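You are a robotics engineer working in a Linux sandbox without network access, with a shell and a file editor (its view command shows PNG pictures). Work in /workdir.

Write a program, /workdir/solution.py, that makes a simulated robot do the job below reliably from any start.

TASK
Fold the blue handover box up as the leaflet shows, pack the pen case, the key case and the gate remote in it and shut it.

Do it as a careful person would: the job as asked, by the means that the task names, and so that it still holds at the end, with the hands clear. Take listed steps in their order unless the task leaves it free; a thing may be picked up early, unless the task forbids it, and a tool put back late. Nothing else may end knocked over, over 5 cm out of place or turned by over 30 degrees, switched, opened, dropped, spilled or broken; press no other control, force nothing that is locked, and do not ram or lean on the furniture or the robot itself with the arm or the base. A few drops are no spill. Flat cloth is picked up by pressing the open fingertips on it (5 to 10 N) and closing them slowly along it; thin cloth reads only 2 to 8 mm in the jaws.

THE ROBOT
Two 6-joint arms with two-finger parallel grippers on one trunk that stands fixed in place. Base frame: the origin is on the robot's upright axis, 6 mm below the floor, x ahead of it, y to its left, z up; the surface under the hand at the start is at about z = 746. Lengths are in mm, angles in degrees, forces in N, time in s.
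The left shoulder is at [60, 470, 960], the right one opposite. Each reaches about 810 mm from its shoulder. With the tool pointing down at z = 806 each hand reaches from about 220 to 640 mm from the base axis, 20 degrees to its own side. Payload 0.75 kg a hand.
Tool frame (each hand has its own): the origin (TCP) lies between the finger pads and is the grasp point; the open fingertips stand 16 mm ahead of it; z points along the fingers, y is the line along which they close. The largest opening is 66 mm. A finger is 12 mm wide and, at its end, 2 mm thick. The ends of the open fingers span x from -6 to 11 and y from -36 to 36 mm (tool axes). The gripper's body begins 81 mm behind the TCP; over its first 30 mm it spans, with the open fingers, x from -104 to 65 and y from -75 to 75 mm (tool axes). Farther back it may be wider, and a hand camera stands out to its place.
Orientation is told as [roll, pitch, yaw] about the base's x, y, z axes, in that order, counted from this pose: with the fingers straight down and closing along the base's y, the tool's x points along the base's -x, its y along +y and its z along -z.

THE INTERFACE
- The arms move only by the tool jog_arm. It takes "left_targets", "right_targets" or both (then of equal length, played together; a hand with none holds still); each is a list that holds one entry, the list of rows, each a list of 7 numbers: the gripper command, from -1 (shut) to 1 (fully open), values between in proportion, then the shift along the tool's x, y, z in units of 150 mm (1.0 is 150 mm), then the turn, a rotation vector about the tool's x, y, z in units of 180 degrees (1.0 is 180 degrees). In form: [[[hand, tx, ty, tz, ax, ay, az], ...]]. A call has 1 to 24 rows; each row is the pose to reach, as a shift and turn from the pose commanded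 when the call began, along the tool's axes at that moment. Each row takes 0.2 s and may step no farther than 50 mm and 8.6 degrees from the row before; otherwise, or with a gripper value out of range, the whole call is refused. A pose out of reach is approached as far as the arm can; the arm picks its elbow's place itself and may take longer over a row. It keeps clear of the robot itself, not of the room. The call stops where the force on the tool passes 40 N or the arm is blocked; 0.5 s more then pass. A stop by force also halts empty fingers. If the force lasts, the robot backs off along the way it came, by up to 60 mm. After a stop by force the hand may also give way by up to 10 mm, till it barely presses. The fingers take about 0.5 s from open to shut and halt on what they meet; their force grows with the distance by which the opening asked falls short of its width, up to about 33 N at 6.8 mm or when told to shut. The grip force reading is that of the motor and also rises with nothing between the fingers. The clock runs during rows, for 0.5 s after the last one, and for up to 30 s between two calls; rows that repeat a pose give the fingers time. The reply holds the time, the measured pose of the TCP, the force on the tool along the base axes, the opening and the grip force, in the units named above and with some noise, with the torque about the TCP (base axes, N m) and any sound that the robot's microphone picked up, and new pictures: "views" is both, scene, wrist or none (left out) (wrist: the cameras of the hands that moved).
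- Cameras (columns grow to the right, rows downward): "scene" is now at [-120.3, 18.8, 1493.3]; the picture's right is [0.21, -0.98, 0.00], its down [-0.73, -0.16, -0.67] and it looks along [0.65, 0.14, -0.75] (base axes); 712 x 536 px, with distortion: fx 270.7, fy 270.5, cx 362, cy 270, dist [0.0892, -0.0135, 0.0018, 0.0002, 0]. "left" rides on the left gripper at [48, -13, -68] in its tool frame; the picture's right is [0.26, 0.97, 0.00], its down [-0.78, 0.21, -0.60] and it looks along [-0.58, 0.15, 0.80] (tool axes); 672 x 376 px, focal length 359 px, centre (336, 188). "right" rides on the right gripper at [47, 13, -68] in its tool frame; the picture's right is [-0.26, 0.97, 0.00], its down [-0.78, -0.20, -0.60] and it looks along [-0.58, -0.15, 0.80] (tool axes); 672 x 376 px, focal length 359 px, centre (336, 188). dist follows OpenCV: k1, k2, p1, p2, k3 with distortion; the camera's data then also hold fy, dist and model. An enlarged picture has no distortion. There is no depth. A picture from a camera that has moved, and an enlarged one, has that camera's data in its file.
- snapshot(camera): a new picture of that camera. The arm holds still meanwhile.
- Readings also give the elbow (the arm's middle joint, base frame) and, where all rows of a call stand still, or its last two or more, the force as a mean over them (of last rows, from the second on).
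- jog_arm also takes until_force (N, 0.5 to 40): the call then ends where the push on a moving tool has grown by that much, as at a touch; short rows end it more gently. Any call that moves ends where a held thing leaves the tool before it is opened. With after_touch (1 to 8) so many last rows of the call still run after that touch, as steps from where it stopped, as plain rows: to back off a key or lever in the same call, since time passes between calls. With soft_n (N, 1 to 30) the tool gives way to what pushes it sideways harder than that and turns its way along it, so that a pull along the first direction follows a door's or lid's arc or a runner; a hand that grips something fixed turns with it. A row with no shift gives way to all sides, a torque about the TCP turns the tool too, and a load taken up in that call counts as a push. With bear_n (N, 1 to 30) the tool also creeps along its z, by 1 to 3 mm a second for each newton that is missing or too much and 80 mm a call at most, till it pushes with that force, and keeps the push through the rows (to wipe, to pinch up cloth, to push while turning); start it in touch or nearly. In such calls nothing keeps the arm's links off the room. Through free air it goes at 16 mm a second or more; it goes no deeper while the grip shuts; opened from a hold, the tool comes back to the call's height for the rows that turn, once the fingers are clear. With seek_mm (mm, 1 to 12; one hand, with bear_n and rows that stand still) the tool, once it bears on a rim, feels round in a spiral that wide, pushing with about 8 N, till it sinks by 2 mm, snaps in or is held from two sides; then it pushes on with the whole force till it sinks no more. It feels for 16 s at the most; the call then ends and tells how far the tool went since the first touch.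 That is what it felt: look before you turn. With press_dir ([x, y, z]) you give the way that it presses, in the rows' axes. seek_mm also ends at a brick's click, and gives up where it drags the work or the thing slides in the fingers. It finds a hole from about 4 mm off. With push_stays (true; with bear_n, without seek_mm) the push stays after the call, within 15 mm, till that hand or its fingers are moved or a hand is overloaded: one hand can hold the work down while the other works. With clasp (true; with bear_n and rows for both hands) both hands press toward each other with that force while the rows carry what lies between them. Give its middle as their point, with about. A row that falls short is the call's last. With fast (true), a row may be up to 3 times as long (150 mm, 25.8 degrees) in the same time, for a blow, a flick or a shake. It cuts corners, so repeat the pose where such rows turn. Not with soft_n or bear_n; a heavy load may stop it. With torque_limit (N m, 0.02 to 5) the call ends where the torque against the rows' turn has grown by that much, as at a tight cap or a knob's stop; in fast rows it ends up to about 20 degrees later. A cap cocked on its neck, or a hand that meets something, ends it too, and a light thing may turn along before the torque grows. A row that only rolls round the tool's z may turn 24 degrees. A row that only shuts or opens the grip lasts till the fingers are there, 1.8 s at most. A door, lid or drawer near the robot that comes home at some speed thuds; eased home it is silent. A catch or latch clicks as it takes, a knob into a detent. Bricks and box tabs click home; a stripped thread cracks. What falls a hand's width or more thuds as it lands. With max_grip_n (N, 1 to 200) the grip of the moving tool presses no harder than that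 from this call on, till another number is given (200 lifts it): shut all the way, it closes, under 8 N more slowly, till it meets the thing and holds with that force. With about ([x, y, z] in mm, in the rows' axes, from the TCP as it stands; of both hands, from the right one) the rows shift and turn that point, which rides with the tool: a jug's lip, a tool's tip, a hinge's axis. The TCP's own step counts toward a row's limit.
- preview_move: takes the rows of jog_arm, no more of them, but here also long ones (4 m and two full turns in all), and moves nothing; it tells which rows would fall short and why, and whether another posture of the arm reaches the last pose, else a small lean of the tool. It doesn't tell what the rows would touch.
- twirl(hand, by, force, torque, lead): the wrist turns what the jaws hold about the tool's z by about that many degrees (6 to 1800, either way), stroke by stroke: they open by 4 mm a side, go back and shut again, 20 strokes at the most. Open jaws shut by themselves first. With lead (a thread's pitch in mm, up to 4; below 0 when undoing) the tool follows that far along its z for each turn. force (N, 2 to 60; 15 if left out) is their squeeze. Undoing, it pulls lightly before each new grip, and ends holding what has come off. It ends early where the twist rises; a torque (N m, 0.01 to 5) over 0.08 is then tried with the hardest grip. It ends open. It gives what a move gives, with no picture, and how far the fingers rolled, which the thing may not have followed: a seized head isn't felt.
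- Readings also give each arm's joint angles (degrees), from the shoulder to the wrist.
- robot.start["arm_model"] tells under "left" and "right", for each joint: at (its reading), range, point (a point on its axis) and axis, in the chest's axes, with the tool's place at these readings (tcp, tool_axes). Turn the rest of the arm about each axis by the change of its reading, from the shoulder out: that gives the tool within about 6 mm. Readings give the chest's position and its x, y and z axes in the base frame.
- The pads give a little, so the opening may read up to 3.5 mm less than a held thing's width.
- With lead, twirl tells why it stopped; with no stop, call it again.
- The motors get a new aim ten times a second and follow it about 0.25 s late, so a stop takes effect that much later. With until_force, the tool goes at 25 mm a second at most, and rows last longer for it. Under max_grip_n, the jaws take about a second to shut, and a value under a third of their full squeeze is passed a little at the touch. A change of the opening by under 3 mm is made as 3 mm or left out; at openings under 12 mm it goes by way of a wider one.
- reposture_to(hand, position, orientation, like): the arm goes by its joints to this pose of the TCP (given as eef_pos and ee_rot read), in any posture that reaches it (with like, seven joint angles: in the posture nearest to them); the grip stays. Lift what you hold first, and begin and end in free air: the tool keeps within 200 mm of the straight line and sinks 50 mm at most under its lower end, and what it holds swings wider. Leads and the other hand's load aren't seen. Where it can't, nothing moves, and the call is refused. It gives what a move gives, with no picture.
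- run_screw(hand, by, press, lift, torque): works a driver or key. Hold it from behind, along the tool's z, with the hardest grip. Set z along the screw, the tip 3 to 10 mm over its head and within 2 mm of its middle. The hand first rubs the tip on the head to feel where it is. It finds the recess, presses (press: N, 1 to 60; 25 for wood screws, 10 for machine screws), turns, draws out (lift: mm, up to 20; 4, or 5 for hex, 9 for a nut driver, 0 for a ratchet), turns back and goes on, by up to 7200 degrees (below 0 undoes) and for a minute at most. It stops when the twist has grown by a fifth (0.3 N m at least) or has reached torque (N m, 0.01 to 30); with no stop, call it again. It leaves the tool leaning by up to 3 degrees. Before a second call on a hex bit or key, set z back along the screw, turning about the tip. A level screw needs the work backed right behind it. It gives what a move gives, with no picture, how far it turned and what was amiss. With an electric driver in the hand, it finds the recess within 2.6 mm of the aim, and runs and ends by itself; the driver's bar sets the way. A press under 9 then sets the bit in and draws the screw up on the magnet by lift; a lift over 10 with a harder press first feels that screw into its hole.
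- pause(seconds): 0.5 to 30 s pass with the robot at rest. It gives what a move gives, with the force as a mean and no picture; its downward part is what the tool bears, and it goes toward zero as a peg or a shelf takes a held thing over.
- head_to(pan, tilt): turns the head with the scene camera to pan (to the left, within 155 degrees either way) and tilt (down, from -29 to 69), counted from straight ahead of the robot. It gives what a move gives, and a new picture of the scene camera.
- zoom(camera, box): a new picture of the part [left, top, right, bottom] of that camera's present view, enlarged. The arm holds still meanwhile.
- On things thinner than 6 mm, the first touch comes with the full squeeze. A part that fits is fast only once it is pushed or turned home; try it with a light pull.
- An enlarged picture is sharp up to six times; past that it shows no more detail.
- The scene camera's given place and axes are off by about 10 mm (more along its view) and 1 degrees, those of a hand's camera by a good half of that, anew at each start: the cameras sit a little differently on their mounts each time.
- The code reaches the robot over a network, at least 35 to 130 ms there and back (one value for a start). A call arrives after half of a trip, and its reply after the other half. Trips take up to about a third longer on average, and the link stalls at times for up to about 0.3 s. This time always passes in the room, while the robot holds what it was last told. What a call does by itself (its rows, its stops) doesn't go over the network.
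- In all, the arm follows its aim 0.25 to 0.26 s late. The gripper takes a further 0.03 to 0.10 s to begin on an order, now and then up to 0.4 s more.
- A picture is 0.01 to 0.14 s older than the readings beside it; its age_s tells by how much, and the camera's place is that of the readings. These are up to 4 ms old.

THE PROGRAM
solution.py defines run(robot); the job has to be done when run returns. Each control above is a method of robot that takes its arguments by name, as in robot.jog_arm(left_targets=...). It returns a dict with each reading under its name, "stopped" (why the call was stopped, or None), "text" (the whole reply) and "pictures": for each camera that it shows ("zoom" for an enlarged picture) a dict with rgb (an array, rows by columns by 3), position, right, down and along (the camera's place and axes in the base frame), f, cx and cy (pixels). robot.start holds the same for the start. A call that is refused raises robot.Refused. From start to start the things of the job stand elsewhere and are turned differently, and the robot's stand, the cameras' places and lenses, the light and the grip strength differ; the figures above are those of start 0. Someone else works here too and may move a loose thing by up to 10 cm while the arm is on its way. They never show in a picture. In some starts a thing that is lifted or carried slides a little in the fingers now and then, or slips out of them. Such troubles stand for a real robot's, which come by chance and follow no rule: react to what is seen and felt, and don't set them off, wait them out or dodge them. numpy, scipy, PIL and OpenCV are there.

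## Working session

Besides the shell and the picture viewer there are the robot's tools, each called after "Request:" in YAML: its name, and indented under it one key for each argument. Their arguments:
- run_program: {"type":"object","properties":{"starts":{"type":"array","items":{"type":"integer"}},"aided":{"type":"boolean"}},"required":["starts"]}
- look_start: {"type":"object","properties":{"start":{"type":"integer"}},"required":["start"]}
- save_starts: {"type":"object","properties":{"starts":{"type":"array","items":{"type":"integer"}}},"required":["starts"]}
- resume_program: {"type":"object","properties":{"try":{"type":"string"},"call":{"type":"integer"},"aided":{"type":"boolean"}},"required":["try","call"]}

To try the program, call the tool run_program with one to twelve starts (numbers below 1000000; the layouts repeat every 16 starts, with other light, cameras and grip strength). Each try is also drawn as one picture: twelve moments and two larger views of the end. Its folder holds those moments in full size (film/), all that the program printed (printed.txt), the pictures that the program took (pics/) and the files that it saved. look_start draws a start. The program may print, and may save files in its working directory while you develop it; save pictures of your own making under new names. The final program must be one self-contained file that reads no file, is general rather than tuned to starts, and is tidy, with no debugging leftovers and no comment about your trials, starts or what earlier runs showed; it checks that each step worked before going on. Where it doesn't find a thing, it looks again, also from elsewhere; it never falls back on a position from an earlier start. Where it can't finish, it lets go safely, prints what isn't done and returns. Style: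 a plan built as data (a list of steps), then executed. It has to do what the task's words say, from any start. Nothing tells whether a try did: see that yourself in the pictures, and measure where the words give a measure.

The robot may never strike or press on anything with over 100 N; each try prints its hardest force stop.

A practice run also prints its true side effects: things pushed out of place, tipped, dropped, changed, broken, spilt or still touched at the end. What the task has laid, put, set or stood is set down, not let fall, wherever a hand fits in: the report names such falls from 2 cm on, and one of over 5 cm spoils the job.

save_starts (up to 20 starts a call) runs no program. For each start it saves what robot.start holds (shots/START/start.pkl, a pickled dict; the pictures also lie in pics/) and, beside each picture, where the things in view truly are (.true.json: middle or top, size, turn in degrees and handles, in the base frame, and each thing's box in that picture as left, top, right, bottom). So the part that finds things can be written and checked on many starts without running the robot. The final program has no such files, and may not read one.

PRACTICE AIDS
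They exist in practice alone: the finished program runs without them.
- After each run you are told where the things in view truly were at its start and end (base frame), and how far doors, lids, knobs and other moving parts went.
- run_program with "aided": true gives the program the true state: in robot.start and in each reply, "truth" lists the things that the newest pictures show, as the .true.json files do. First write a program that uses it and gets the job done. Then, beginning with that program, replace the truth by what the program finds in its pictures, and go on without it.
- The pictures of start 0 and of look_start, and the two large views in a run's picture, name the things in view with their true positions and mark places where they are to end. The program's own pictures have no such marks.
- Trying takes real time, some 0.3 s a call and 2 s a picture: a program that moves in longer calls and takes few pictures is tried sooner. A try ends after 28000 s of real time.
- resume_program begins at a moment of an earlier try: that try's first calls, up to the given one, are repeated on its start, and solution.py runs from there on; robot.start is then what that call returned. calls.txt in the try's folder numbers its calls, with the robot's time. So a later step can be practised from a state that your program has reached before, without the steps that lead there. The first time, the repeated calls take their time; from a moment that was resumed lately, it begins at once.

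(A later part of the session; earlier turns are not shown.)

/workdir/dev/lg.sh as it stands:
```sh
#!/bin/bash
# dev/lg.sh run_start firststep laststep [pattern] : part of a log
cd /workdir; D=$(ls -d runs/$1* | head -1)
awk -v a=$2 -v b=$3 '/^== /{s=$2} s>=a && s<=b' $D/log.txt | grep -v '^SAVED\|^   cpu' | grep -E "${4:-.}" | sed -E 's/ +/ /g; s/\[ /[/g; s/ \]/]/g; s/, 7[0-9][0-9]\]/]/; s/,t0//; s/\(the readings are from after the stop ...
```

Request:
run_program:
  starts: [1,2,5,6,7,8,10,14]
  aided: true

```text
start 1: the program ran to its end; ended at 709 s after 344 calls; force stops 0; side effects: none; picture: runs/088_start1/film.png
truly, at the start (base frame, mm): blue handover box middle [512.0, 216.0, 733.0], turned -27.0 degrees; pen case middle [372.0, -117.0, 746.0], turned -130.0 degrees; blue handover box inside top [513.0, 217.0, 734.0], turned -27.0 degrees; key case middle [294.0, -12.0, 746.0], turned -127.0 degrees; gate remote middle [311.0, -88.0, 745.0], turned -139.0 degrees; blue handover box left front ear middle [357.0, 177.0, 733.0], turned to -0.0 degrees (shut 90.0, open 0.0); handover goods tray middle [325.0, -74.0, 736.0], turned -132.0 degrees; blue handover box left side middle [406.0, 271.0, 733.0], turned to 0.0 degrees (shut 90.0, open 0.0); blue handover box front wall middle [464.0, 122.0, 733.0], turned to -0.0 degrees (shut 90.0, open 0.0); blue handover box wall top middle [450.0, 97.0, 733.0], turned to -0.0 degrees (shut 90.0, open 0.0); blue handover box inner wall middle [437.0, 72.0, 733.0], turned to -0.0 degrees (shut 90.0, open 0.0); blue handover box left back ear middle [454.0, 363.0, 733.0], turned to 0.0 degrees (shut 90.0, open 0.0); blue handover box back wall middle [560.0, 309.0, 733.0], turned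 to -0.0 degrees (shut 90.0, open 0.0); blue handover box right front ear middle [570.0, 67.0, 733.0], turned to -0.0 degrees (shut 90.0, open 0.0); blue handover box right side middle [618.0, 160.0, 733.0], turned to 0.0 degrees (shut 90.0, open 0.0); blue handover box left lid wing middle [511.0, 450.0, 733.0], turned to 0.0 degrees (shut 90.0, open 0.0)
truly, at the end (base frame, mm): blue handover box middle [406.0, 214.0, 741.0], turned 54.0 degrees; pen case middle [372.0, -117.0, 746.0], turned -130.0 degrees; blue handover box inside top [404.0, 215.0, 743.0], turned 54.0 degrees; key case middle [294.0, -12.0, 746.0], turned -127.0 degrees; gate remote middle [311.0, -88.0, 745.0], turned -139.0 degrees; blue handover box right back ear middle [377.0, 356.0, 750.0], turned to -4.7 degrees (shut 90.0, open 0.0); blue handover box right lid wing middle [305.0, 421.0, 700.0], turned to 0.5 degrees (shut 90.0, open 0.0); blue handover box right side middle [459.0, 294.0, 767.0], turned to 84.4 degrees (shut 90.0, open 0.0); blue handover box lid middle [244.0, 330.0, 700.0], turned to -1.6 degrees (shut 90.0, open 0.0); blue handover box back wall middle [322.0, 274.0, 723.0], turned to -3.1 degrees (shut 90.0, open 0.0); blue handover box left back ear middle [301.0, 206.0, 756.0], turned to 87.1 degrees (shut 90.0, open 0.0)
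truly, parts that move: blue handover box left front ear turns from 90 (shut) to 0 (open) degrees: -0 at the start, -19.4 to 135.4 on the way, 80 at the end; blue handover box left side turns from 90 (shut) to 0 (open) degrees: 0 at the start, 0 to 144.7 on the way, 86.5 at the end; blue handover box front wall turns from 90 (shut) to 0 (open) degrees: -0 at the start, -0.2 to 0.6 on the way, -0 at the end; blue handover box wall top turns from 90 (shut) to 0 (open) degrees: -0 at the start, -0 to -0 on the way, 0 at the end; blue handover box inner wall turns from 90 (shut) to 0 (open) degrees: -0 at the start, -0 to -0 on the way, 0 at the end; blue handover box left back ear turns from 90 (shut) to 0 (open) degrees: 0 at the start, -19.7 to 147.3 on the way, 87.1 at the end; blue handover box back wall turns from 90 (shut) to 0 (open) degrees: -0 at the start, -3.1 to 0.3 on the way, -3.1 at the end; blue handover box right front ear turns from 90 (shut) to 0 (open) degrees: -0 at the start, -15.9 to 0.6 on the way, -4 at the end

start 2: the program ran to its end; ended at 1546 s after 710 calls; force stops 0; side effects: none; picture: runs/088_start2/film.png
truly, at the start (base frame, mm): blue handover box middle [410.0, 181.0, 741.0], turned 14.0 degrees; pen case middle [421.0, -165.0, 755.0], turned -94.0 degrees; blue handover box inside top [409.0, 182.0, 743.0], turned 14.0 degrees; key case middle [296.0, -127.0, 755.0], turned -91.0 degrees; gate remote middle [355.0, -178.0, 754.0], turned -103.0 degrees; blue handover box left front ear middle [318.0, 51.0, 741.0], turned to -0.0 degrees (shut 90.0, open 0.0); handover goods tray middle [357.0, -159.0, 745.0], turned -96.0 degrees; blue handover box left side middle [293.0, 153.0, 741.0], turned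 to 0.0 degrees (shut 90.0, open 0.0); blue handover box front wall middle [434.0, 79.0, 741.0], turned to -0.0 degrees (shut 90.0, open 0.0); blue handover box wall top middle [441.0, 51.0, 741.0], turned to -0.0 degrees (shut 90.0, open 0.0); blue handover box left back ear middle [269.0, 254.0, 741.0], turned to 0.0 degrees (shut 90.0, open 0.0); blue handover box inner wall middle [448.0, 23.0, 741.0], turned to -0.0 degrees (shut 90.0, open 0.0); blue handover box back wall middle [385.0, 283.0, 741.0], turned to -0.0 degrees (shut 90.0, open 0.0); blue handover box left lid wing middle [255.0, 357.0, 741.0], turned to 0.0 degrees (shut 90.0, open 0.0); blue handover box right front ear middle [550.0, 107.0, 741.0], turned to -0.0 degrees (shut 90.0, open 0.0); blue handover box right side middle [526.0, 209.0, 741.0], turned to 0.0 degrees (shut 90.0, open 0.0)
truly, at the end (base frame, mm): blue handover box middle [390.0, -297.0, 748.0], turned 12.0 degrees; pen case middle [383.0, -239.0, 764.0], turned 10.0 degrees; gate remote middle [427.0, -268.0, 761.0], turned 10.0 degrees; blue handover box inner wall middle [407.0, -386.0, 799.0], turned to 48.2 degrees (shut 90.0, open 0.0); blue handover box wall top middle [412.0, -408.0, 783.0], turned to 55.3 degrees (shut 90.0, open 0.0); blue handover box left side middle [295.0, -318.0, 772.0], turned to 85.0 degrees (shut 90.0, open 0.0); blue handover box left lid wing middle [279.0, -218.0, 870.0], turned to 87.3 degrees (shut 90.0, open 0.0); blue handover box left back ear middle [307.0, -235.0, 780.0], turned to 82.3 degrees (shut 90.0, open 0.0); blue handover box right side middle [483.0, -279.0, 776.0], turned to 86.1 degrees (shut 90.0, open 0.0); blue handover box back wall middle [370.0, -204.0,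 774.0], turned to 46.9 degrees (shut 90.0, open 0.0)
truly, parts that move: blue handover box left front ear turns from 90 (shut) to 0 (open) degrees: -0 at the start, -19.4 to 133.8 on the way, 83.1 at the end; blue handover box left side turns from 90 (shut) to 0 (open) degrees: 0 at the start, 0 to 144.7 on the way, 85 at the end; blue handover box front wall turns from 90 (shut) to 0 (open) degrees: -0 at the start, -0 to 90.3 on the way, 50.4 at the end; blue handover box wall top turns from 90 (shut) to 0 (open) degrees: -0 at the start, -0 to 94.7 on the way, 55.3 at the end; blue handover box left back ear turns from 90 (shut) to 0 (open) degrees: 0 at the start, -19.7 to 146.4 on the way, 82.3 at the end; blue handover box inner wall turns from 90 (shut) to 0 (open) degrees: -0 at the start, -0 to 108.9 on the way, 48.2 at the end; blue handover box back wall turns from 90 (shut) to 0 (open) degrees: -0 at the start, -1.4 to 90.5 on the way, 46.9 at the end; blue handover box left lid wing turns from 90 (shut) to 0 (open) degrees: 0 at the start, -1.2 to 147.6 on the way, 87.3 at the end
solution.py:850: RuntimeWarning: overflow encountered in square
  votes = np.pad(np.exp(-(near.reshape(len(edges.points), -1) / 3) ** 2), ((0, 0), (1, 1)))

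start 5: the program ran to its end; ended at 1564 s after 712 calls; force stops 0; side effects: none; picture: runs/088_start5/film.png
truly, at the start (base frame, mm): blue handover box middle [397.0, 264.0, 740.0], turned 8.0 degrees; pen case middle [407.0, -95.0, 754.0], turned -84.0 degrees; blue handover box inside top [397.0, 266.0, 742.0], turned 8.0 degrees; key case middle [278.0, -79.0, 754.0], turned -81.0 degrees; gate remote middle [345.0, -119.0, 753.0], turned -93.0 degrees; handover goods tray middle [343.0, -99.0, 744.0], turned -86.0 degrees; blue handover box back wall middle [382.0, 368.0, 740.0], turned to -0.0 degrees (shut 90.0, open 0.0); blue handover box right back ear middle [501.0, 384.0, 740.0], turned to 0.0 degrees (shut 90.0, open 0.0); blue handover box right side middle [515.0, 281.0, 740.0], turned to 0.0 degrees (shut 90.0, open 0.0); blue handover box left front ear middle [293.0, 144.0, 740.0], turned to -0.0 degrees (shut 90.0, open 0.0); blue handover box lid middle [368.0, 467.0, 740.0], turned to 0.0 degrees (shut 90.0, open 0.0); blue handover box left back ear middle [264.0, 351.0, 740.0], turned to 0.0 degrees (shut 90.0, open 0.0); blue handover box inner wall middle [419.0, 104.0, 740.0], turned to -0.0 degrees (shut 90.0, open 0.0); blue handover box left side middle [278.0, 248.0, 740.0], turned to 0.0 degrees (shut 90.0, open 0.0); blue handover box right lid wing middle [476.0, 485.0, 740.0], turned to 0.0 degrees (shut 90.0, open 0.0); blue handover box front wall middle [411.0, 161.0, 740.0], turned to -0.0 degrees (shut 90.0, open 0.0)
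truly, at the end (base frame, mm): blue handover box middle [385.0, -25.0, 753.0], turned 8.0 degrees; pen case middle [364.0, 32.0, 756.0], turned 9.0 degrees; gate remote middle [413.0, 3.0, 760.0], turned 9.0 degrees; blue handover box lid flap middle [360.0, 156.0, 914.0], turned to 62.2 degrees (shut 90.0, open 0.0)
truly, parts that move: blue handover box back wall turns from 90 (shut) to 0 (open) degrees: -0 at the start, -1.4 to 90.5 on the way, 39 at the end; blue handover box right back ear turns from 90 (shut) to 0 (open) degrees: 0 at the start, -21 to 149.3 on the way, 86.1 at the end; blue handover box right side turns from 90 (shut) to 0 (open) degrees: 0 at the start, 0 to 145.2 on the way, 89.5 at the end; blue handover box left front ear turns from 90 (shut) to 0 (open) degrees: -0 at the start, -19.1 to 136.5 on the way, 89.6 at the end; blue handover box lid turns from 90 (shut) to 0 (open) degrees: 0 at the start, -5.9 to 67.5 on the way, 30.7 at the end; blue handover box left back ear turns from 90 (shut) to 0 (open) degrees: 0 at the start, -19.4 to 146.2 on the way, 86.2 at the end; blue handover box inner wall turns from 90 (shut) to 0 (open) degrees: -0 at the start, -0 to 106.5 on the way, 105.6 at the end; blue handover box left side turns from 90 (shut) to 0 (open) degrees: 0 at the start, 0 to 144.6 on the way, 89.6 at the end

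start 6: the program ran to its end; ended at 1864 s after 875 calls; force stops 0; side effects: none; picture: runs/088_start6/film.png
truly, at the start (base frame, mm): blue handover box middle [450.0, 227.0, 740.0], turned 18.0 degrees; pen case middle [474.0, -79.0, 753.0], turned -84.0 degrees; blue handover box inside top [449.0, 229.0, 741.0], turned 18.0 degrees; key case middle [345.0, -62.0, 753.0], turned -81.0 degrees; gate remote middle [412.0, -103.0, 752.0], turned -93.0 degrees; handover goods tray middle [410.0, -83.0, 743.0], turned -86.0 degrees; blue handover box left side middle [336.0, 191.0, 740.0], turned to 0.0 degrees (shut 90.0, open 0.0); blue handover box left back ear middle [304.0, 290.0, 740.0], turned to 0.0 degrees (shut 90.0, open 0.0); blue handover box left front ear middle [367.0, 91.0, 740.0], turned to -0.0 degrees (shut 90.0, open 0.0); blue handover box back wall middle [418.0, 327.0, 740.0], turned to -0.0 degrees (shut 90.0, open 0.0); blue handover box front wall middle [481.0, 127.0, 740.0], turned to -0.0 degrees (shut 90.0, open 0.0); blue handover box inner wall middle [499.0, 73.0, 740.0], turned to -0.0 degrees (shut 90.0, open 0.0); blue handover box wall top middle [490.0, 100.0, 740.0], turned to -0.0 degrees (shut 90.0, open 0.0); blue handover box left lid wing middle [283.0, 392.0, 740.0], turned to 0.0 degrees (shut 90.0, open 0.0); blue handover box lid middle [388.0, 422.0, 740.0], turned to 0.0 degrees (shut 90.0, open 0.0); blue handover box right side middle [564.0, 263.0, 740.0], turned to 0.0 degrees (shut 90.0, open 0.0)
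truly, at the end (base frame, mm): blue handover box middle [377.0, 117.0, 740.0], turned 12.0 degrees; pen case middle [474.0, -80.0, 753.0], turned -85.0 degrees; blue handover box inside top [376.0, 119.0, 741.0], turned 12.0 degrees; key case middle [345.0, -63.0, 753.0], turned -82.0 degrees; gate remote middle [411.0, -104.0, 752.0], turned -94.0 degrees; blue handover box lid flap middle [313.0, 409.0, 740.0], turned to 0.0 degrees (shut 90.0, open 0.0); blue handover box lid middle [333.0, 317.0, 740.0], turned to -0.0 degrees (shut 90.0, open 0.0); blue handover box right lid wing middle [439.0, 343.0, 740.0], turned to 0.6 degrees (shut 90.0, open 0.0); blue handover box left lid wing middle [226.0, 296.0, 740.0], turned to 0.1 degrees (shut 90.0, open 0.0)
truly, parts that move: blue handover box left side turns from 90 (shut) to 0 (open) degrees: 0 at the start, 0 to 144 on the way, 86 at the end; blue handover box left back ear turns from 90 (shut) to 0 (open) degrees: 0 at the start, -17.6 to 144.5 on the way, 85.2 at the end; blue handover box left front ear turns from 90 (shut) to 0 (open) degrees: -0 at the start, -17.3 to 145.8 on the way, 86.5 at the end; blue handover box back wall turns from 90 (shut) to 0 (open) degrees: -0 at the start, -0.5 to 0.4 on the way, -0 at the end; blue handover box front wall turns from 90 (shut) to 0 (open) degrees: -0 at the start, -1.7 to 90.3 on the way, 48.2 at the end; blue handover box inner wall turns from 90 (shut) to 0 (open) degrees: -0 at the start, -0 to 124 on the way, 71.2 at the end; blue handover box wall top turns from 90 (shut) to 0 (open) degrees: -0 at the start, -0 to 94 on the way, 34.7 at the end; blue handover box left lid wing turns from 90 (shut) to 0 (open) degrees: 0 at the start, 0 to 0.1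 on the way, 0.1 at the end

start 7: the program ran to its end; ended at 1483 s after 656 calls; force stops 1, the hardest at 40 N; side effects: none; picture: runs/088_start7/film.png
truly, at the start (base frame, mm): blue handover box middle [399.0, 16.0, 740.0], turned 0.0 degrees; pen case middle [455.0, -321.0, 754.0], turned -85.0 degrees; blue handover box inside top [399.0, 17.0, 742.0], turned 0.0 degrees; key case middle [326.0, -301.0, 754.0], turned -82.0 degrees; gate remote middle [392.0, -343.0, 753.0], turned -94.0 degrees; blue handover box left side middle [279.0, 15.0, 740.0], turned to 0.0 degrees (shut 90.0, open 0.0); blue handover box front wall middle [400.0, -89.0, 740.0], turned to -0.0 degrees (shut 90.0, open 0.0); blue handover box left front ear middle [280.0, -90.0, 740.0], turned to -0.0 degrees (shut 90.0, open 0.0); blue handover box wall top middle [400.0, -118.0, 740.0], turned to -0.0 degrees (shut 90.0, open 0.0); handover goods tray middle [391.0, -323.0, 744.0], turned -87.0 degrees; blue handover box back wall middle [398.0, 120.0, 740.0], turned to -0.0 degrees (shut 90.0, open 0.0); blue handover box left back ear middle [278.0, 119.0, 740.0], turned to 0.0 degrees (shut 90.0, open 0.0); blue handover box inner wall middle [400.0, -147.0, 740.0], turned to -0.0 degrees (shut 90.0, open 0.0); blue handover box right side middle [518.0, 17.0, 740.0], turned to 0.0 degrees (shut 90.0, open 0.0); blue handover box right front ear middle [519.0, -88.0, 740.0], turned to -0.0 degrees (shut 90.0, open 0.0); blue handover box right back ear middle [517.0, 121.0, 740.0], turned to 0.0 degrees (shut 90.0, open 0.0)
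truly, at the end (base frame, mm): blue handover box middle [348.0, -14.0, 740.0], turned -8.0 degrees; pen case middle [455.0, -321.0, 754.0], turned -85.0 degrees; blue handover box inside top [348.0, -13.0, 742.0], turned -8.0 degrees; key case middle [326.0, -301.0, 754.0], turned -82.0 degrees; gate remote middle [392.0, -343.0, 753.0], turned -94.0 degrees; blue handover box lid flap middle [380.0, 227.0, 871.0], turned to 62.4 degrees (shut 90.0, open 0.0); handover goods tray middle [391.0, -323.0, 744.0], turned -87.0 degrees; blue handover box left lid wing middle [281.0, 172.0, 827.0], turned to 88.4 degrees (shut 90.0, open 0.0); blue handover box lid middle [372.0, 168.0, 809.0], turned to -0.5 degrees (shut 90.0, open 0.0)
truly, parts that move: blue handover box left side turns from 90 (shut) to 0 (open) degrees: 0 at the start, 0 to 145.7 on the way, 89.6 at the end; blue handover box front wall turns from 90 (shut) to 0 (open) degrees: -0 at the start, -0 to 90.4 on the way, 89.4 at the end; blue handover box left front ear turns from 90 (shut) to 0 (open) degrees: -0 at the start, -21.9 to 144.5 on the way, 89.6 at the end; blue handover box wall top turns from 90 (shut) to 0 (open) degrees: -0 at the start, -0 to 93.6 on the way, 90.9 at the end; blue handover box back wall turns from 90 (shut) to 0 (open) degrees: -0 at the start, -1.2 to 80.2 on the way, 33.8 at the end; blue handover box left back ear turns from 90 (shut) to 0 (open) degrees: 0 at the start, -22.2 to 144.4 on the way, 85.8 at the end; blue handover box inner wall turns from 90 (shut) to 0 (open) degrees: -0 at the start, -0 to 104.5 on the way, 88.3 at the end; blue handover box right side turns from 90 (shut) to 0 (open) degrees: 0 at the start, 0 to 145.2 on the way, 89.6 at the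 end

start 8: the program ran to its end; ended at 1571 s after 720 calls; force stops 0; side effects: none; picture: runs/088_start8/film.png
truly, at the start (base frame, mm): blue handover box middle [443.0, 264.0, 745.0], turned -169.0 degrees; pen case middle [592.0, -143.0, 759.0], turned -79.0 degrees; blue handover box inside top [443.0, 263.0, 747.0], turned -169.0 degrees; key case middle [461.0, -139.0, 759.0], turned -76.0 degrees; gate remote middle [532.0, -173.0, 758.0], turned -88.0 degrees; blue handover box right back ear middle [345.0, 139.0, 745.0], turned to 0.0 degrees (shut 90.0, open 0.0); blue handover box right side middle [325.0, 242.0, 745.0], turned to 0.0 degrees (shut 90.0, open 0.0); blue handover box back wall middle [463.0, 162.0, 745.0], turned to -0.0 degrees (shut 90.0, open 0.0); blue handover box right lid wing middle [375.0, 40.0, 745.0], turned to 0.0 degrees (shut 90.0, open 0.0); blue handover box lid middle [481.0, 64.0, 745.0], turned to 0.0 degrees (shut 90.0, open 0.0); blue handover box lid flap middle [499.0, -29.0, 745.0], turned to 0.0 degrees (shut 90.0, open 0.0); blue handover box right front ear middle [306.0, 345.0, 745.0], turned to -0.0 degrees (shut 90.0, open 0.0); blue handover box front wall middle [423.0, 367.0, 745.0], turned to -0.0 degrees (shut 90.0, open 0.0); blue handover box left back ear middle [580.0, 185.0, 745.0], turned to 0.0 degrees (shut 90.0, open 0.0); handover goods tray middle [528.0, -153.0, 749.0], turned -81.0 degrees; blue handover box left side middle [560.0, 287.0, 745.0], turned to 0.0 degrees (shut 90.0, open 0.0)
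truly, at the end (base frame, mm): blue handover box middle [407.0, -120.0, 754.0], turned 4.0 degrees; pen case middle [405.0, -61.0, 767.0], turned -177.0 degrees; blue handover box inside top [407.0, -118.0, 756.0], turned 4.0 degrees; key case middle [362.0, -100.0, 762.0], turned -177.0 degrees; gate remote middle [452.0, -94.0, 770.0], turned -177.0 degrees; blue handover box wall top middle [411.0, -230.0, 796.0], turned to 56.4 degrees (shut 90.0, open 0.0); blue handover box inner wall middle [408.0, -206.0, 809.0], turned to 50.1 degrees (shut 90.0, open 0.0); blue handover box front wall middle [412.0, -215.0, 773.0], turned to 51.7 degrees (shut 90.0, open 0.0)
truly, parts that move: blue handover box right back ear turns from 90 (shut) to 0 (open) degrees: 0 at the start, -18.6 to 142.7 on the way, 82 at the end; blue handover box right side turns from 90 (shut) to 0 (open) degrees: 0 at the start, 0 to 144.3 on the way, 85.8 at the end; blue handover box back wall turns from 90 (shut) to 0 (open) degrees: -0 at the start, -0.9 to 90.5 on the way, 42.6 at the end; blue handover box right lid wing turns from 90 (shut) to 0 (open) degrees: 0 at the start, -2.8 to 148.6 on the way, 87.4 at the end; blue handover box lid turns from 90 (shut) to 0 (open) degrees: 0 at the start, -3.7 to 83.4 on the way, 41.7 at the end; blue handover box lid flap turns from 90 (shut) to 0 (open) degrees: 0 at the start, -19.2 to 106.7 on the way, 56.8 at the end; blue handover box right front ear turns from 90 (shut) to 0 (open) degrees: -0 at the start, -18.3 to 136.9 on the way, 84.1 at the end; blue handover box front wall turns from 90 (shut) to 0 (open) degrees: -0 at the start, -0.1 to 90.4 on the way, 51.7 at the end

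start 10: the program ran to its end; ended at 1962 s after 983 calls; force stops 2, the hardest at 40 N; side effects: none; picture: runs/088_start10/film.png
truly, at the start (base frame, mm): blue handover box middle [404.0, 202.0, 734.0], turned 51.0 degrees; pen case middle [583.0, -99.0, 747.0], turned -70.0 degrees; blue handover box inside top [403.0, 203.0, 735.0], turned 51.0 degrees; key case middle [454.0, -114.0, 747.0], turned -67.0 degrees; gate remote middle [528.0, -137.0, 746.0], turned -79.0 degrees; blue handover box left side middle [328.0, 109.0, 734.0], turned to 0.0 degrees (shut 90.0, open 0.0); blue handover box left back ear middle [248.0, 175.0, 734.0], turned to 0.0 degrees (shut 90.0, open 0.0); blue handover box back wall middle [322.0, 268.0, 734.0], turned to -0.0 degrees (shut 90.0, open 0.0); blue handover box left front ear middle [410.0, 43.0, 734.0], turned to -0.0 degrees (shut 90.0, open 0.0); blue handover box front wall middle [485.0, 136.0, 734.0], turned to -0.0 degrees (shut 90.0, open 0.0); blue handover box left lid wing middle [174.0, 248.0, 734.0], turned to 0.0 degrees (shut 90.0, open 0.0); blue handover box wall top middle [508.0, 117.0, 734.0], turned to -0.0 degrees (shut 90.0, open 0.0); blue handover box lid middle [245.0, 330.0, 734.0], turned to -0.0 degrees (shut 90.0, open 0.0); blue handover box inner wall middle [530.0, 100.0, 734.0], turned to -0.0 degrees (shut 90.0, open 0.0); blue handover box right side middle [479.0, 295.0, 734.0], turned to -0.0 degrees (shut 90.0, open 0.0); blue handover box right back ear middle [398.0, 360.0, 734.0], turned to 0.0 degrees (shut 90.0, open 0.0)
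truly, at the end (base frame, mm): blue handover box middle [419.0, 83.0, 734.0], turned -7.0 degrees; pen case middle [425.0, 114.0, 745.0], turned -8.0 degrees; gate remote middle [462.0, 55.0, 744.0], turned 172.0 degrees
truly, parts that move: blue handover box left side turns from 90 (shut) to 0 (open) degrees: 0 at the start, 0 to 144.9 on the way, 89.7 at the end; blue handover box left back ear turns from 90 (shut) to 0 (open) degrees: 0 at the start, -20.1 to 146.3 on the way, 89.5 at the end; blue handover box back wall turns from 90 (shut) to 0 (open) degrees: -0 at the start, -0.2 to 90.5 on the way, 87.6 at the end; blue handover box left front ear turns from 90 (shut) to 0 (open) degrees: -0 at the start, -19.8 to 144.7 on the way, 89.6 at the end; blue handover box front wall turns from 90 (shut) to 0 (open) degrees: -0 at the start, -0 to 90.5 on the way, 89.4 at the end; blue handover box left lid wing turns from 90 (shut) to 0 (open) degrees: 0 at the start, -2.2 to 144.5 on the way, 88 at the end; blue handover box wall top turns from 90 (shut) to 0 (open) degrees: -0 at the start, -0 to 96.3 on the way, 89.2 at the end; blue handover box lid turns from 90 (shut) to 0 (open) degrees: -0 at the start, -5.7 to 94.9 on the way, 94.9 at the end

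start 14: the program ran to its end; ended at 1709 s after 786 calls; force stops 1, the hardest at 40 N; side effects: none; picture: runs/088_start14/film.png
truly, at the start (base frame, mm): blue handover box middle [413.0, 20.0, 748.0], turned -37.0 degrees; pen case middle [399.0, -366.0, 762.0], turned -100.0 degrees; blue handover box inside top [414.0, 22.0, 750.0], turned -37.0 degrees; key case middle [278.0, -316.0, 762.0], turned -97.0 degrees; gate remote middle [332.0, -373.0, 761.0], turned -109.0 degrees; handover goods tray middle [336.0, -353.0, 752.0], turned -102.0 degrees; blue handover box left front ear middle [255.0, 8.0, 748.0], turned to -0.0 degrees (shut 90.0, open 0.0); blue handover box left side middle [317.0, 92.0, 748.0], turned to 0.0 degrees (shut 90.0, open 0.0); blue handover box front wall middle [350.0, -63.0, 748.0], turned to -0.0 degrees (shut 90.0, open 0.0); blue handover box wall top middle [333.0, -87.0, 748.0], turned to -0.0 degrees (shut 90.0, open 0.0); blue handover box inner wall middle [316.0, -109.0, 748.0], turned to 0.0 degrees (shut 90.0, open 0.0); blue handover box left back ear middle [380.0, 176.0, 748.0], turned to 0.0 degrees (shut 90.0, open 0.0); blue handover box back wall middle [476.0, 104.0, 748.0], turned to -0.0 degrees (shut 90.0, open 0.0); blue handover box right front ear middle [446.0, -135.0, 748.0], turned to -0.0 degrees (shut 90.0, open 0.0); blue handover box right side middle [509.0, -51.0, 748.0], turned to 0.0 degrees (shut 90.0, open 0.0); blue handover box left lid wing middle [450.0, 252.0, 748.0], turned to 0.0 degrees (shut 90.0, open 0.0)
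truly, at the end (base frame, mm): blue handover box middle [500.0, -152.0, 748.0], turned 25.0 degrees; pen case middle [479.0, -96.0, 760.0], turned -156.0 degrees; blue handover box inside top [499.0, -150.0, 750.0], turned 25.0 degrees; key case middle [459.0, -145.0, 760.0], turned -156.0 degrees; gate remote middle [532.0, -111.0, 759.0], turned 24.0 degrees; handover goods tray middle [336.0, -353.0, 752.0], turned -102.0 degrees; blue handover box left front ear middle [472.0, -250.0, 776.0], turned to 86.4 degrees (shut 90.0, open 0.0)
truly, parts that move: blue handover box left front ear turns from 90 (shut) to 0 (open) degrees: -0 at the start, -17.9 to 144.8 on the way, 86.4 at the end; blue handover box left side turns from 90 (shut) to 0 (open) degrees: 0 at the start, 0 to 144.2 on the way, 85.7 at the end; blue handover box front wall turns from 90 (shut) to 0 (open) degrees: -0 at the start, -0 to 90.4 on the way, 89.9 at the end; blue handover box wall top turns from 90 (shut) to 0 (open) degrees: -0 at the start, -0 to 96.2 on the way, 67.1 at the end; blue handover box inner wall turns from 90 (shut) to 0 (open) degrees: 0 at the start, 0 to 104.4 on the way, 50.9 at the end; blue handover box left back ear turns from 90 (shut) to 0 (open) degrees: 0 at the start, -18.2 to 147.3 on the way, 82.1 at the end; blue handover box back wall turns from 90 (shut) to 0 (open) degrees: -0 at the start, -1.3 to 90.5 on the way, 43.1 at the end; blue handover box right front ear turns from 90 (shut) to 0 (open) degrees: -0 at the start, -19 to 140.4 on the way, 84.3 at the end
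```

```bash
cd /workdir; for s in 1 2 5 6 7 8 10 14; do echo "##### $s"; grep -E "^While|NOT DONE|ALL DONE|Error|Exception" runs/088_start$s/log.txt | cut -c1-150 | uniq -c; done
```

```text
##### 1
      1 While trying to turn in the right front ear: the box was moved
      5 While trying to turn in the right front ear: the box does not look as it should
      1 NOT DONE
##### 2
      1 While trying to pack the pen case: the right arm was stopped
      1 While trying to shut the lid: the lid does not come down
      5 While trying to shut the lid: the box does not look as it should
      1 NOT DONE
##### 5
      1 While trying to shut the lid: the lid does not come down
      5 While trying to shut the lid: the box does not look as it should
      1 NOT DONE
##### 6
      6 While trying to roll the inner wall over into its slots: the front wall has not locked
      1 NOT DONE
##### 7
      1 While trying to raise the box's left side: the left arm was stopped
      6 While trying to pack the pen case: the pen case was moved
      1 NOT DONE
##### 8
      2 While trying to shut the lid: the lid does not come down
      4 While trying to shut the lid: the box does not look as it should
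      1 NOT DONE
##### 10
      1 While trying to raise the box's left side: the left arm was stopped
      1 While trying to raise the box's right side: the left arm was stopped
      1 ALL DONE box[419, 83, 734],-7,t0 L~89.7 R~89.7 LF~89.6 RF~89.6 LB~89.5 RB~89.5 F~89.4 T~89.2 I~90.0 B~87.6 lid~94.9 flap~84.8 LW~88.0 RW~88.3
##### 14
      1 While trying to raise the box's left side: the left arm was stopped
      1 While trying to pack the gate remote: the gate remote was moved
      1 While trying to shut the lid: the lid does not come down
      5 While trying to shut the lid: the box does not look as it should
      1 NOT DONE
```

```bash
cd /workdir && for s in 2 5 8 10 14; do echo "##### $s"; BOX=1 dev/lg.sh 088_start$s/ 26 26 | head -24 | cut -c1-170; done
```

```text
##### 2
##### 5
##### 8
##### 10
##### 14awk: fatal: cannot open file `runs/088_start2/calls.txt/log.txt' for reading: Not a directory
awk: fatal: cannot open file `runs/088_start5/calls.txt/log.txt' for reading: Not a directory
awk: fatal: cannot open file `runs/088_start8/calls.txt/log.txt' for reading: Not a directory
awk: fatal: cannot open file `runs/088_start10/calls.txt/log.txt' for reading: Not a directory
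awk: fatal: cannot open file `runs/088_start14/calls.txt/log.txt' for reading: Not a directory
```

```bash
cd /workdir && for s in 2 5 8 10 14; do echo "##### $s"; BOX=1 dev/lg.sh 088_start$s 26 26 | awk '{print} /^While/{c++} c>=1&&/look FAILED/{d++} d>=1{exit}' | head -44 | cut -c1-170; done
```

```text
##### 2
== 26 shut the lid
[646] look 587/729 [329. 50.] 7 B=31.1 lid=2.1(-0.5)
 stroke right 0 1 0 1.5
[651] steadied tip [-0.2 -72.3 52.6] F [4.1 5.7 20.7] w 0.0 18.2 box[339, 48],7 T=92.1 I=87.1
 stroke left 0 -1 0 0.0
[658] raised tip [0.2 27. 77.8] F [-3.1 3.5 3.5] w 0.0 26.0 box[339, 48],7 L~89.7 RB=90.0 T=94.3 I=84.8 B=90.5 lid=65.3
[659] unloaded tip [-1.3 -72.2 55.1] F [-2.7 -0.9 -1.2] w 0.0 19.8 box[339, 48],8,t1 lid=67.1
[664] lifted tip [-1.8 -73.4 56.5] F [3.3 2.7 -7.4] w 0.0 19.1 box[338, 46],7,t1 I=85.7
[665] away tip [0.3 27.6 76.3] F [-1.7 2.4 2.3] w 0.0 25.8 box[352, -39],7,t16 LB=88.2 RB=88.9 T=79.1 I=99.9 B=67.5 lid=52.7
[666] look FAILED 86/293 [331. 49.] 14 T=90.0(79.0) I=90.0(100.0) B=88.9(67.5) lid=47.2(52.7)
[669] look FAILED 77/290 [333. 46.] 14 T=90.0(78.7) I=90.0(100.3) B=97.3(61.3) lid=80.5(43.0)
[669] spanned tip [-1.4 27.9 68.9] F [0.5 0.9 1.3] w 65.7 0.0 box[353, -41],7,t16 RB=87.8 B=61.3 lid=43.0
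[671] look FAILED 80/299 [332. 50.] 14 T=90.0(78.7) I=90.0(100.3) B=99.7(60.9) lid=78.4(43.0)
[671] spanned tip [-0.7 28.2 64.5] F [-0.6 2.1 2.9] w 65.7 0.0 box[353, -41],7,t17 
[673] look FAILED 74/297 [332. 48.] 14 T=90.0(78.7) I=90.0(100.3) B=99.1(60.2) lid=78.8(44.1)
[673] spanned tip [-0.6 28.2 58.6] F [0. 1.9 2.2] w 65.7 0.1 box[354, -41],7,t17 B=60.2 lid=44.1
While trying to shut the lid: the lid does not come down
[674] trouble tip [-0.6 56.3 41.6] F [0. 1.9 2.2] w 65.7 0.1 box[354, -41],7,t17 
[685] look FAILED 0/212 [306. 20.] -3 LF=90.0(83.1) RF=90.0(84.0) F=90.0(50.4) T=90.0(55.3) I=90.0(48.2) B=99.0 lid=105.0(33.9)
##### 5
== 26 shut the lid
[647] look 552/701 [386. 172.] 8 B=31.3(33.6) lid=1.6(-0.9)
 stroke right -20 1 0 1.3
[654] steadied tip [5.5 -73.6 53.3] F [1.4 4.1 16.2] w 0.0 23.4 box[382, 168],8 
 stroke left 0 -1 0 0.0
[661] raised tip [0.4 27.9 77.4] F [-3.4 3.5 1.9] w 0.0 3.2 box[382, 168],8 RB=90.0 B=90.5 lid=65.0 LW=87.7
[662] unloaded tip [5.8 -72.7 53.] F [-3.6 -4.2 3.] w 0.0 23.9 box[382, 168],8 
[665] lifted tip [5.7 -74.1 58.7] F [5.2 5.8 -6.6] w 0.0 24.4 box[382, 166],8,t2 lid=67.5
[666] away tip [-0.8 27.5 76.1] F [-3.5 2.5 0.9] w 0.0 3.7 box[371, 80],5,t16 LB=88.4 RB=88.8 B=71.8 lid=48.1
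[667] look FAILED 59/273 [368. 165.] 15 B=93.5(71.8) lid=69.8(48.1)
[670] look FAILED 65/294 [370. 161.] 15 T=90.0(84.8) B=91.9(65.3) lid=73.7(43.6)
[670] spanned tip [-0.9 26.6 70.1] F [0.7 0. 1.] w 66.0 0.0 box[372, 80],5,t16 T=84.8 I=94.3 B=65.3 lid=43.6
[672] look FAILED 60/291 [369. 164.] 15 T=90.0(84.7) B=92.7(64.2) lid=72.4(43.7)
[672] spanned tip [-0.2 27.4 64.5] F [0.1 1.7 4.4] w 66.0 0.1 box[372, 79],5,t17 B=64.2
[674] look FAILED 62/289 [369. 162.] 15 T=90.0(84.6) B=92.9(63.8) lid=71.9(45.6)
[674] spanned tip [0.7 27.5 58.4] F [-0.1 2.2 2.6] w 66.0 0.0 box[372, 79],5,t17 lid=45.6
While trying to shut the lid: the lid does not come down
[675] trouble tip [0.9 55.6 41.2] F [-0.1 2.2 2.6] w 66.0 0.0 box[372, 79],5,t17 
[687] look FAILED 7/314 [405. 192.] 0 B=99.4 lid=99.8
##### 8
== 26 shut the lid
[609] look 652/773 [424. 37.] 34 B=31.0 lid=1.2(-0.8)
 plan 0.5 [409. 37.] 4 [0.0, 0.0, 0.0]
 stroke right -30 1 0 0.0
[621] clamp tip [-4.8 -76.1 18.3] F [-3.9 -1.6 2.3] w 8.5 25.7 box[413, 46],34 
[626] look 519/599 [406. 39.] 5 
 stroke right 0 -1 0 0.0
[632] steadied tip [-0.5 -71.1 52.9] F [1.1 4.1 20.3] w 0.0 20.1 box[395, 49],5 T=87.8 I=91.4
 stroke left 0 -1 0 0.0
[639] raised tip [-0.3 27.9 76.1] F [-3.1 3.4 2.9] w 0.0 19.8 box[394, 49],5 LB=90.0 RB=90.0 T=91.6 I=87.6 B=90.5 lid=64.9
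[640] unloaded tip [-0.7 -69.6 52.7] F [-1.9 -2.6 3.5] w 0.0 20.7 box[394, 49],5 
[641] lifted tip [-1. -70.2 56.6] F [5.6 3.3 -5.] w 0.0 20.3 box[394, 49],5 
[642] away tip [-0.4 28. 75.6] F [-3.4 3.5 3.1] w 0.0 20.2 box[394, 49],5 LW=87.5
[643] look FAILED 108/237 [407. 19.] 5 LB=84.9(90.0) RB=84.1(90.0) B=93.3(90.5) lid=65.8(65.4)
[646] look FAILED 99/316 [404. 54.] 4 LB=84.9(90.0) RB=84.1(90.0) B=93.5(90.5) lid=68.1(66.3)
[646] spanned tip [-1.8 25.2 71.2] F [-0. -0.2 4.4] w 66.1 0.1 box[396, 38],4 lid=66.3
[648] look FAILED 118/314 [405. 48.] 4 LB=84.9(90.0) RB=84.1(90.0) B=92.0(90.4) lid=73.9(72.1)
[648] spanned tip [-1.5 23.9 67.1] F [0.1 -0.7 5.1] w 66.1 0.1 box[396, 38],4 lid=72.1
[650] look FAILED 135/307 [405. 48.] 4 RB=84.1(89.5) B=88.1(88.9) lid=84.7(81.4)
[650] spanned tip [-1.6 23.6 61.1] F [0.5 -1. 4.5] w 66.1 0.1 box[396, 38],4 B=88.9 lid=81.4
While trying to shut the lid: the lid does not come down
[651] trouble tip [-1.1 51.6 43.6] F [0.5 -1. 4.5] w 66.1 0.1 box[396, 38],4 
[663] look 391/555 [406. 26.] 4 B=51.0 lid=49.3
 stroke right 0 -1 0 0.0
[668] steadied tip [-0.9 -72. 52.6] F [3.6 3.5 19.8] w 0.0 20.6 box[395, 38],4,t1 LB=86.8 RB=86.8 B=51.2 lid~50.0 flap~57.7 LW~86.6
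 stroke left 0 -1 0 0.0
[674] raised tip [1.2 31. 73.9] F [-3.3 5.7 1.4] w 0.0 20.5 box[395, 37],4 LB=89.8 RB=89.8 B=90.3 lid=67.0
[675] unloaded tip [-0.6 -71.6 54.2] F [-2. -2.2 -2.4] w 0.0 20.9 box[395, 37],5,t1 
[678] lifted tip [-2.1 -72.6 57.] F [5.4 3.2 -7.9] w 0.0 20.7 box[395, 35],4,t2 lid=69.1
[679] away tip [-1.1 28.7 74.5] F [-2.7 2.8 0.5] w 0.0 20.3 box[402, -51],5,t17 LB=87.7 RB=87.7 T=78.1 I=100.9 B=62.8 lid=57.8
[680] look FAILED 72/304 [406. 20.] 14 T=90.0(78.0) I=90.0(101.0) B=89.5(62.8) lid=53.4(57.8)
##### 10
== 26 shut the lid
[920] look 635/748 [431. 36.] 23 B=32.2 lid=0.8(-0.8)
 plan 1.2 [431. 81.] -7 [0.2, 0.0, 0.0]
 stroke right -30 1 0 0.7
[928] clamp tip [-6.5 -76.6 19.4] F [-4.3 -3.6 2.2] w 8.2 32.3 box[421, 47],23 
[933] look 490/586 [432. 80.] -7 
 stroke right 0 -1 0 0.0
[939] steadied tip [0. -71.6 53.9] F [0.8 2.9 16.2] w 0.0 25.0 box[420, 91],-7 T=87.6
 stroke left 0 -1 0 0.0
[950] raised tip [0.2 30. 78.6] F [-4. 3.5 2.9] w 0.0 23.2 box[419, 90],-7 RB=90.0 T=89.3 I=89.9 B=90.5 lid=61.5 LW=87.2
[951] unloaded tip [0.3 -70.6 54.4] F [-3.5 -4.1 1.5] w 0.0 25.1 box[419, 90],-7 
[953] lifted tip [0.6 -72.2 57.7] F [3.7 5.2 -4.4] w 0.0 24.3 box[419, 90],-7 
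[954] away tip [0. 30.2 78.1] F [-4.5 2.9 3.8] w 0.0 23.1 box[419, 90],-7 LB=90.0
[955] look 276/354 [431. 80.] -7 RB=84.1(90.0) B=92.2(90.5) lid=60.9(61.8)
[958] look 283/357 [430. 66.] -8 RB=84.1(90.0) B=90.9(90.5) lid=61.8(61.4)
[958] spanned tip [-1.4 39.8 73.9] F [0.8 1.9 4.1] w 66.0 0.0 box[418, 78],-7 
[960] look 281/338 [429. 60.] -8 RB=84.1(90.0) B=90.8(90.5) lid=73.0(72.2)
[960] spanned tip [-1.5 36. 66.2] F [-3.7 4. 4.] w 66.0 0.0 box[418, 72],-7 lid=72.2
[963] pushed 19.5 tip [7.3 -68.3 73.2] F [-2.1 -13.7 6.6] w 0.0 25.2 box[418, 72],-7 LF=90.8 RF=90.8 B=85.9 lid=77.6 flap=84.7
[964] pushed 5.4 tip [-2.5 -55.3 69.5] F [-3.2 -8.8 3.1] w 0.0 24.9 box[419, 82],-7 LF=89.6 RF=89.6 lid=80.6 flap=93.5
[965] pushed 1.7 tip [3.1 -51. 67.7] F [-3.5 -10.9 2.4] w 0.0 24.7 box[420, 83],-7 flap=105.7
[967] lowered tip [2.5 -50.7 65.] F [1.4 -4.7 0.4] w 0.0 24.7 box[420, 83],-7 flap=107.6
[969] lowered tip [0.7 -52.1 61.3] F [1.4 -6. 1.7] w 0.0 24.7 box[420, 83],-7 lid=83.5 flap=106.5
[971] lowered tip [0.2 -53.7 57.9] F [1. -4.8 1.] w 0.0 25.3 box[420, 83],-7 B=86.9 lid=86.1 flap=103.8
[976] pressed tip [1.2 35.4 49.3] F [-1.2 1. 22.3] w 66.0 0.3 box[420, 82],-7 B=87.9 lid=94.7 flap=85.1
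[982] look 234/368 [431. 72.] -8 B=88.5 lid=94.9
ALL DONE box[419, 83],-7 L~89.7 R~89.7 LF~89.6 RF~89.6 LB~89.5 RB~89.5 F~89.4 T~89.2 I~90.0 B~87.6 lid~94.9 flap~84.8 LW~88.0 RW~88.3
##### 14
== 26 shut the lid
[705] look 698/776 [454. 20.] 37 B=32.7 lid=1.2
 plan 0.3 [454. 20.] 17 [0.0, 0.0, 0.0]
 stroke right -30 1 0 0.0
[717] clamp tip [-4. -76.2 18.8] F [-3.9 -0.7 1.3] w 8.2 33.0 box[455, 31],38 
[722] look 546/667 [452. 22.] 17 T=90.0(82.0) I=90.0(97.1)
 stroke right 0 -1 0 0.0
[727] steadied tip [-0.5 -73.1 53.6] F [6. 4.7 22.9] w 0.0 26.0 box[452, 34],18 T=85.8 I=93.3
 stroke left 0 -1 0 0.0
[737] raised tip [0. 29. 75.9] F [-3.5 4.8 3.7] w 0.0 25.6 box[452, 33],18 LB=90.0 T=91.7 I=87.5 B=90.5 lid=65.0
[738] unloaded tip [-2. -73.1 57.2] F [-7.8 -1.5 -1.4] w 0.0 27.3 box[452, 32],18,t1 lid=67.5
[739] lifted tip [-2.3 -73.3 57.6] F [7.8 1.4 -4.5] w 0.0 27.2 box[452, 32],18,t2 flap=59.1
[740] away tip [-0.5 29.8 73.8] F [-0.6 3. 0.7] w 0.0 25.8 box[480, -48],18,t15 LB=88.3 T=82.7 I=96.4 B=70.8 lid=47.4
[741] look FAILED 44/241 [446. 36.] 26 T=90.0(82.6) I=90.0(96.6) B=83.6(70.8) lid=75.0(47.3)
[744] look FAILED 66/301 [449. 28.] 26 T=90.0(81.9) I=90.0(97.2) B=94.5(62.6) lid=79.0(41.3)
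[744] spanned tip [-3.3 28.4 64.8] F [3.8 -5.6 -3.4] w 65.5 0.1 box[480, -49],18,t15 B=62.6 lid=41.3
[746] look FAILED 72/260 [458. 9.] 26 T=90.0(81.8) I=90.0(97.3) B=94.6(61.5) lid=83.7(41.5)
[746] spanned tip [-1.9 28.3 61.7] F [0. 2.4 2.2] w 65.5 0.0 box[480, -50],18,t16 T=81.8 B=61.5
[748] look FAILED 73/264 [459. 8.] 26 T=90.0(81.7) I=90.0(97.4) B=94.7(61.3) lid=83.6(42.3)
[748] spanned tip [-1.1 27.8 56.8] F [-0.3 0.6 4.] w 65.5 0.0 box[481, -50],18,t16 I=97.4 lid=42.3
While trying to shut the lid: the lid does not come down
[749] trouble tip [-0.9 55.8 39.8] F [-0.3 0.6 4.] w 65.5 0.0 box[481, -50],18,t16 
[761] look FAILED 44/393 [459. 20.] 23 B=79.9 lid=91.6
```

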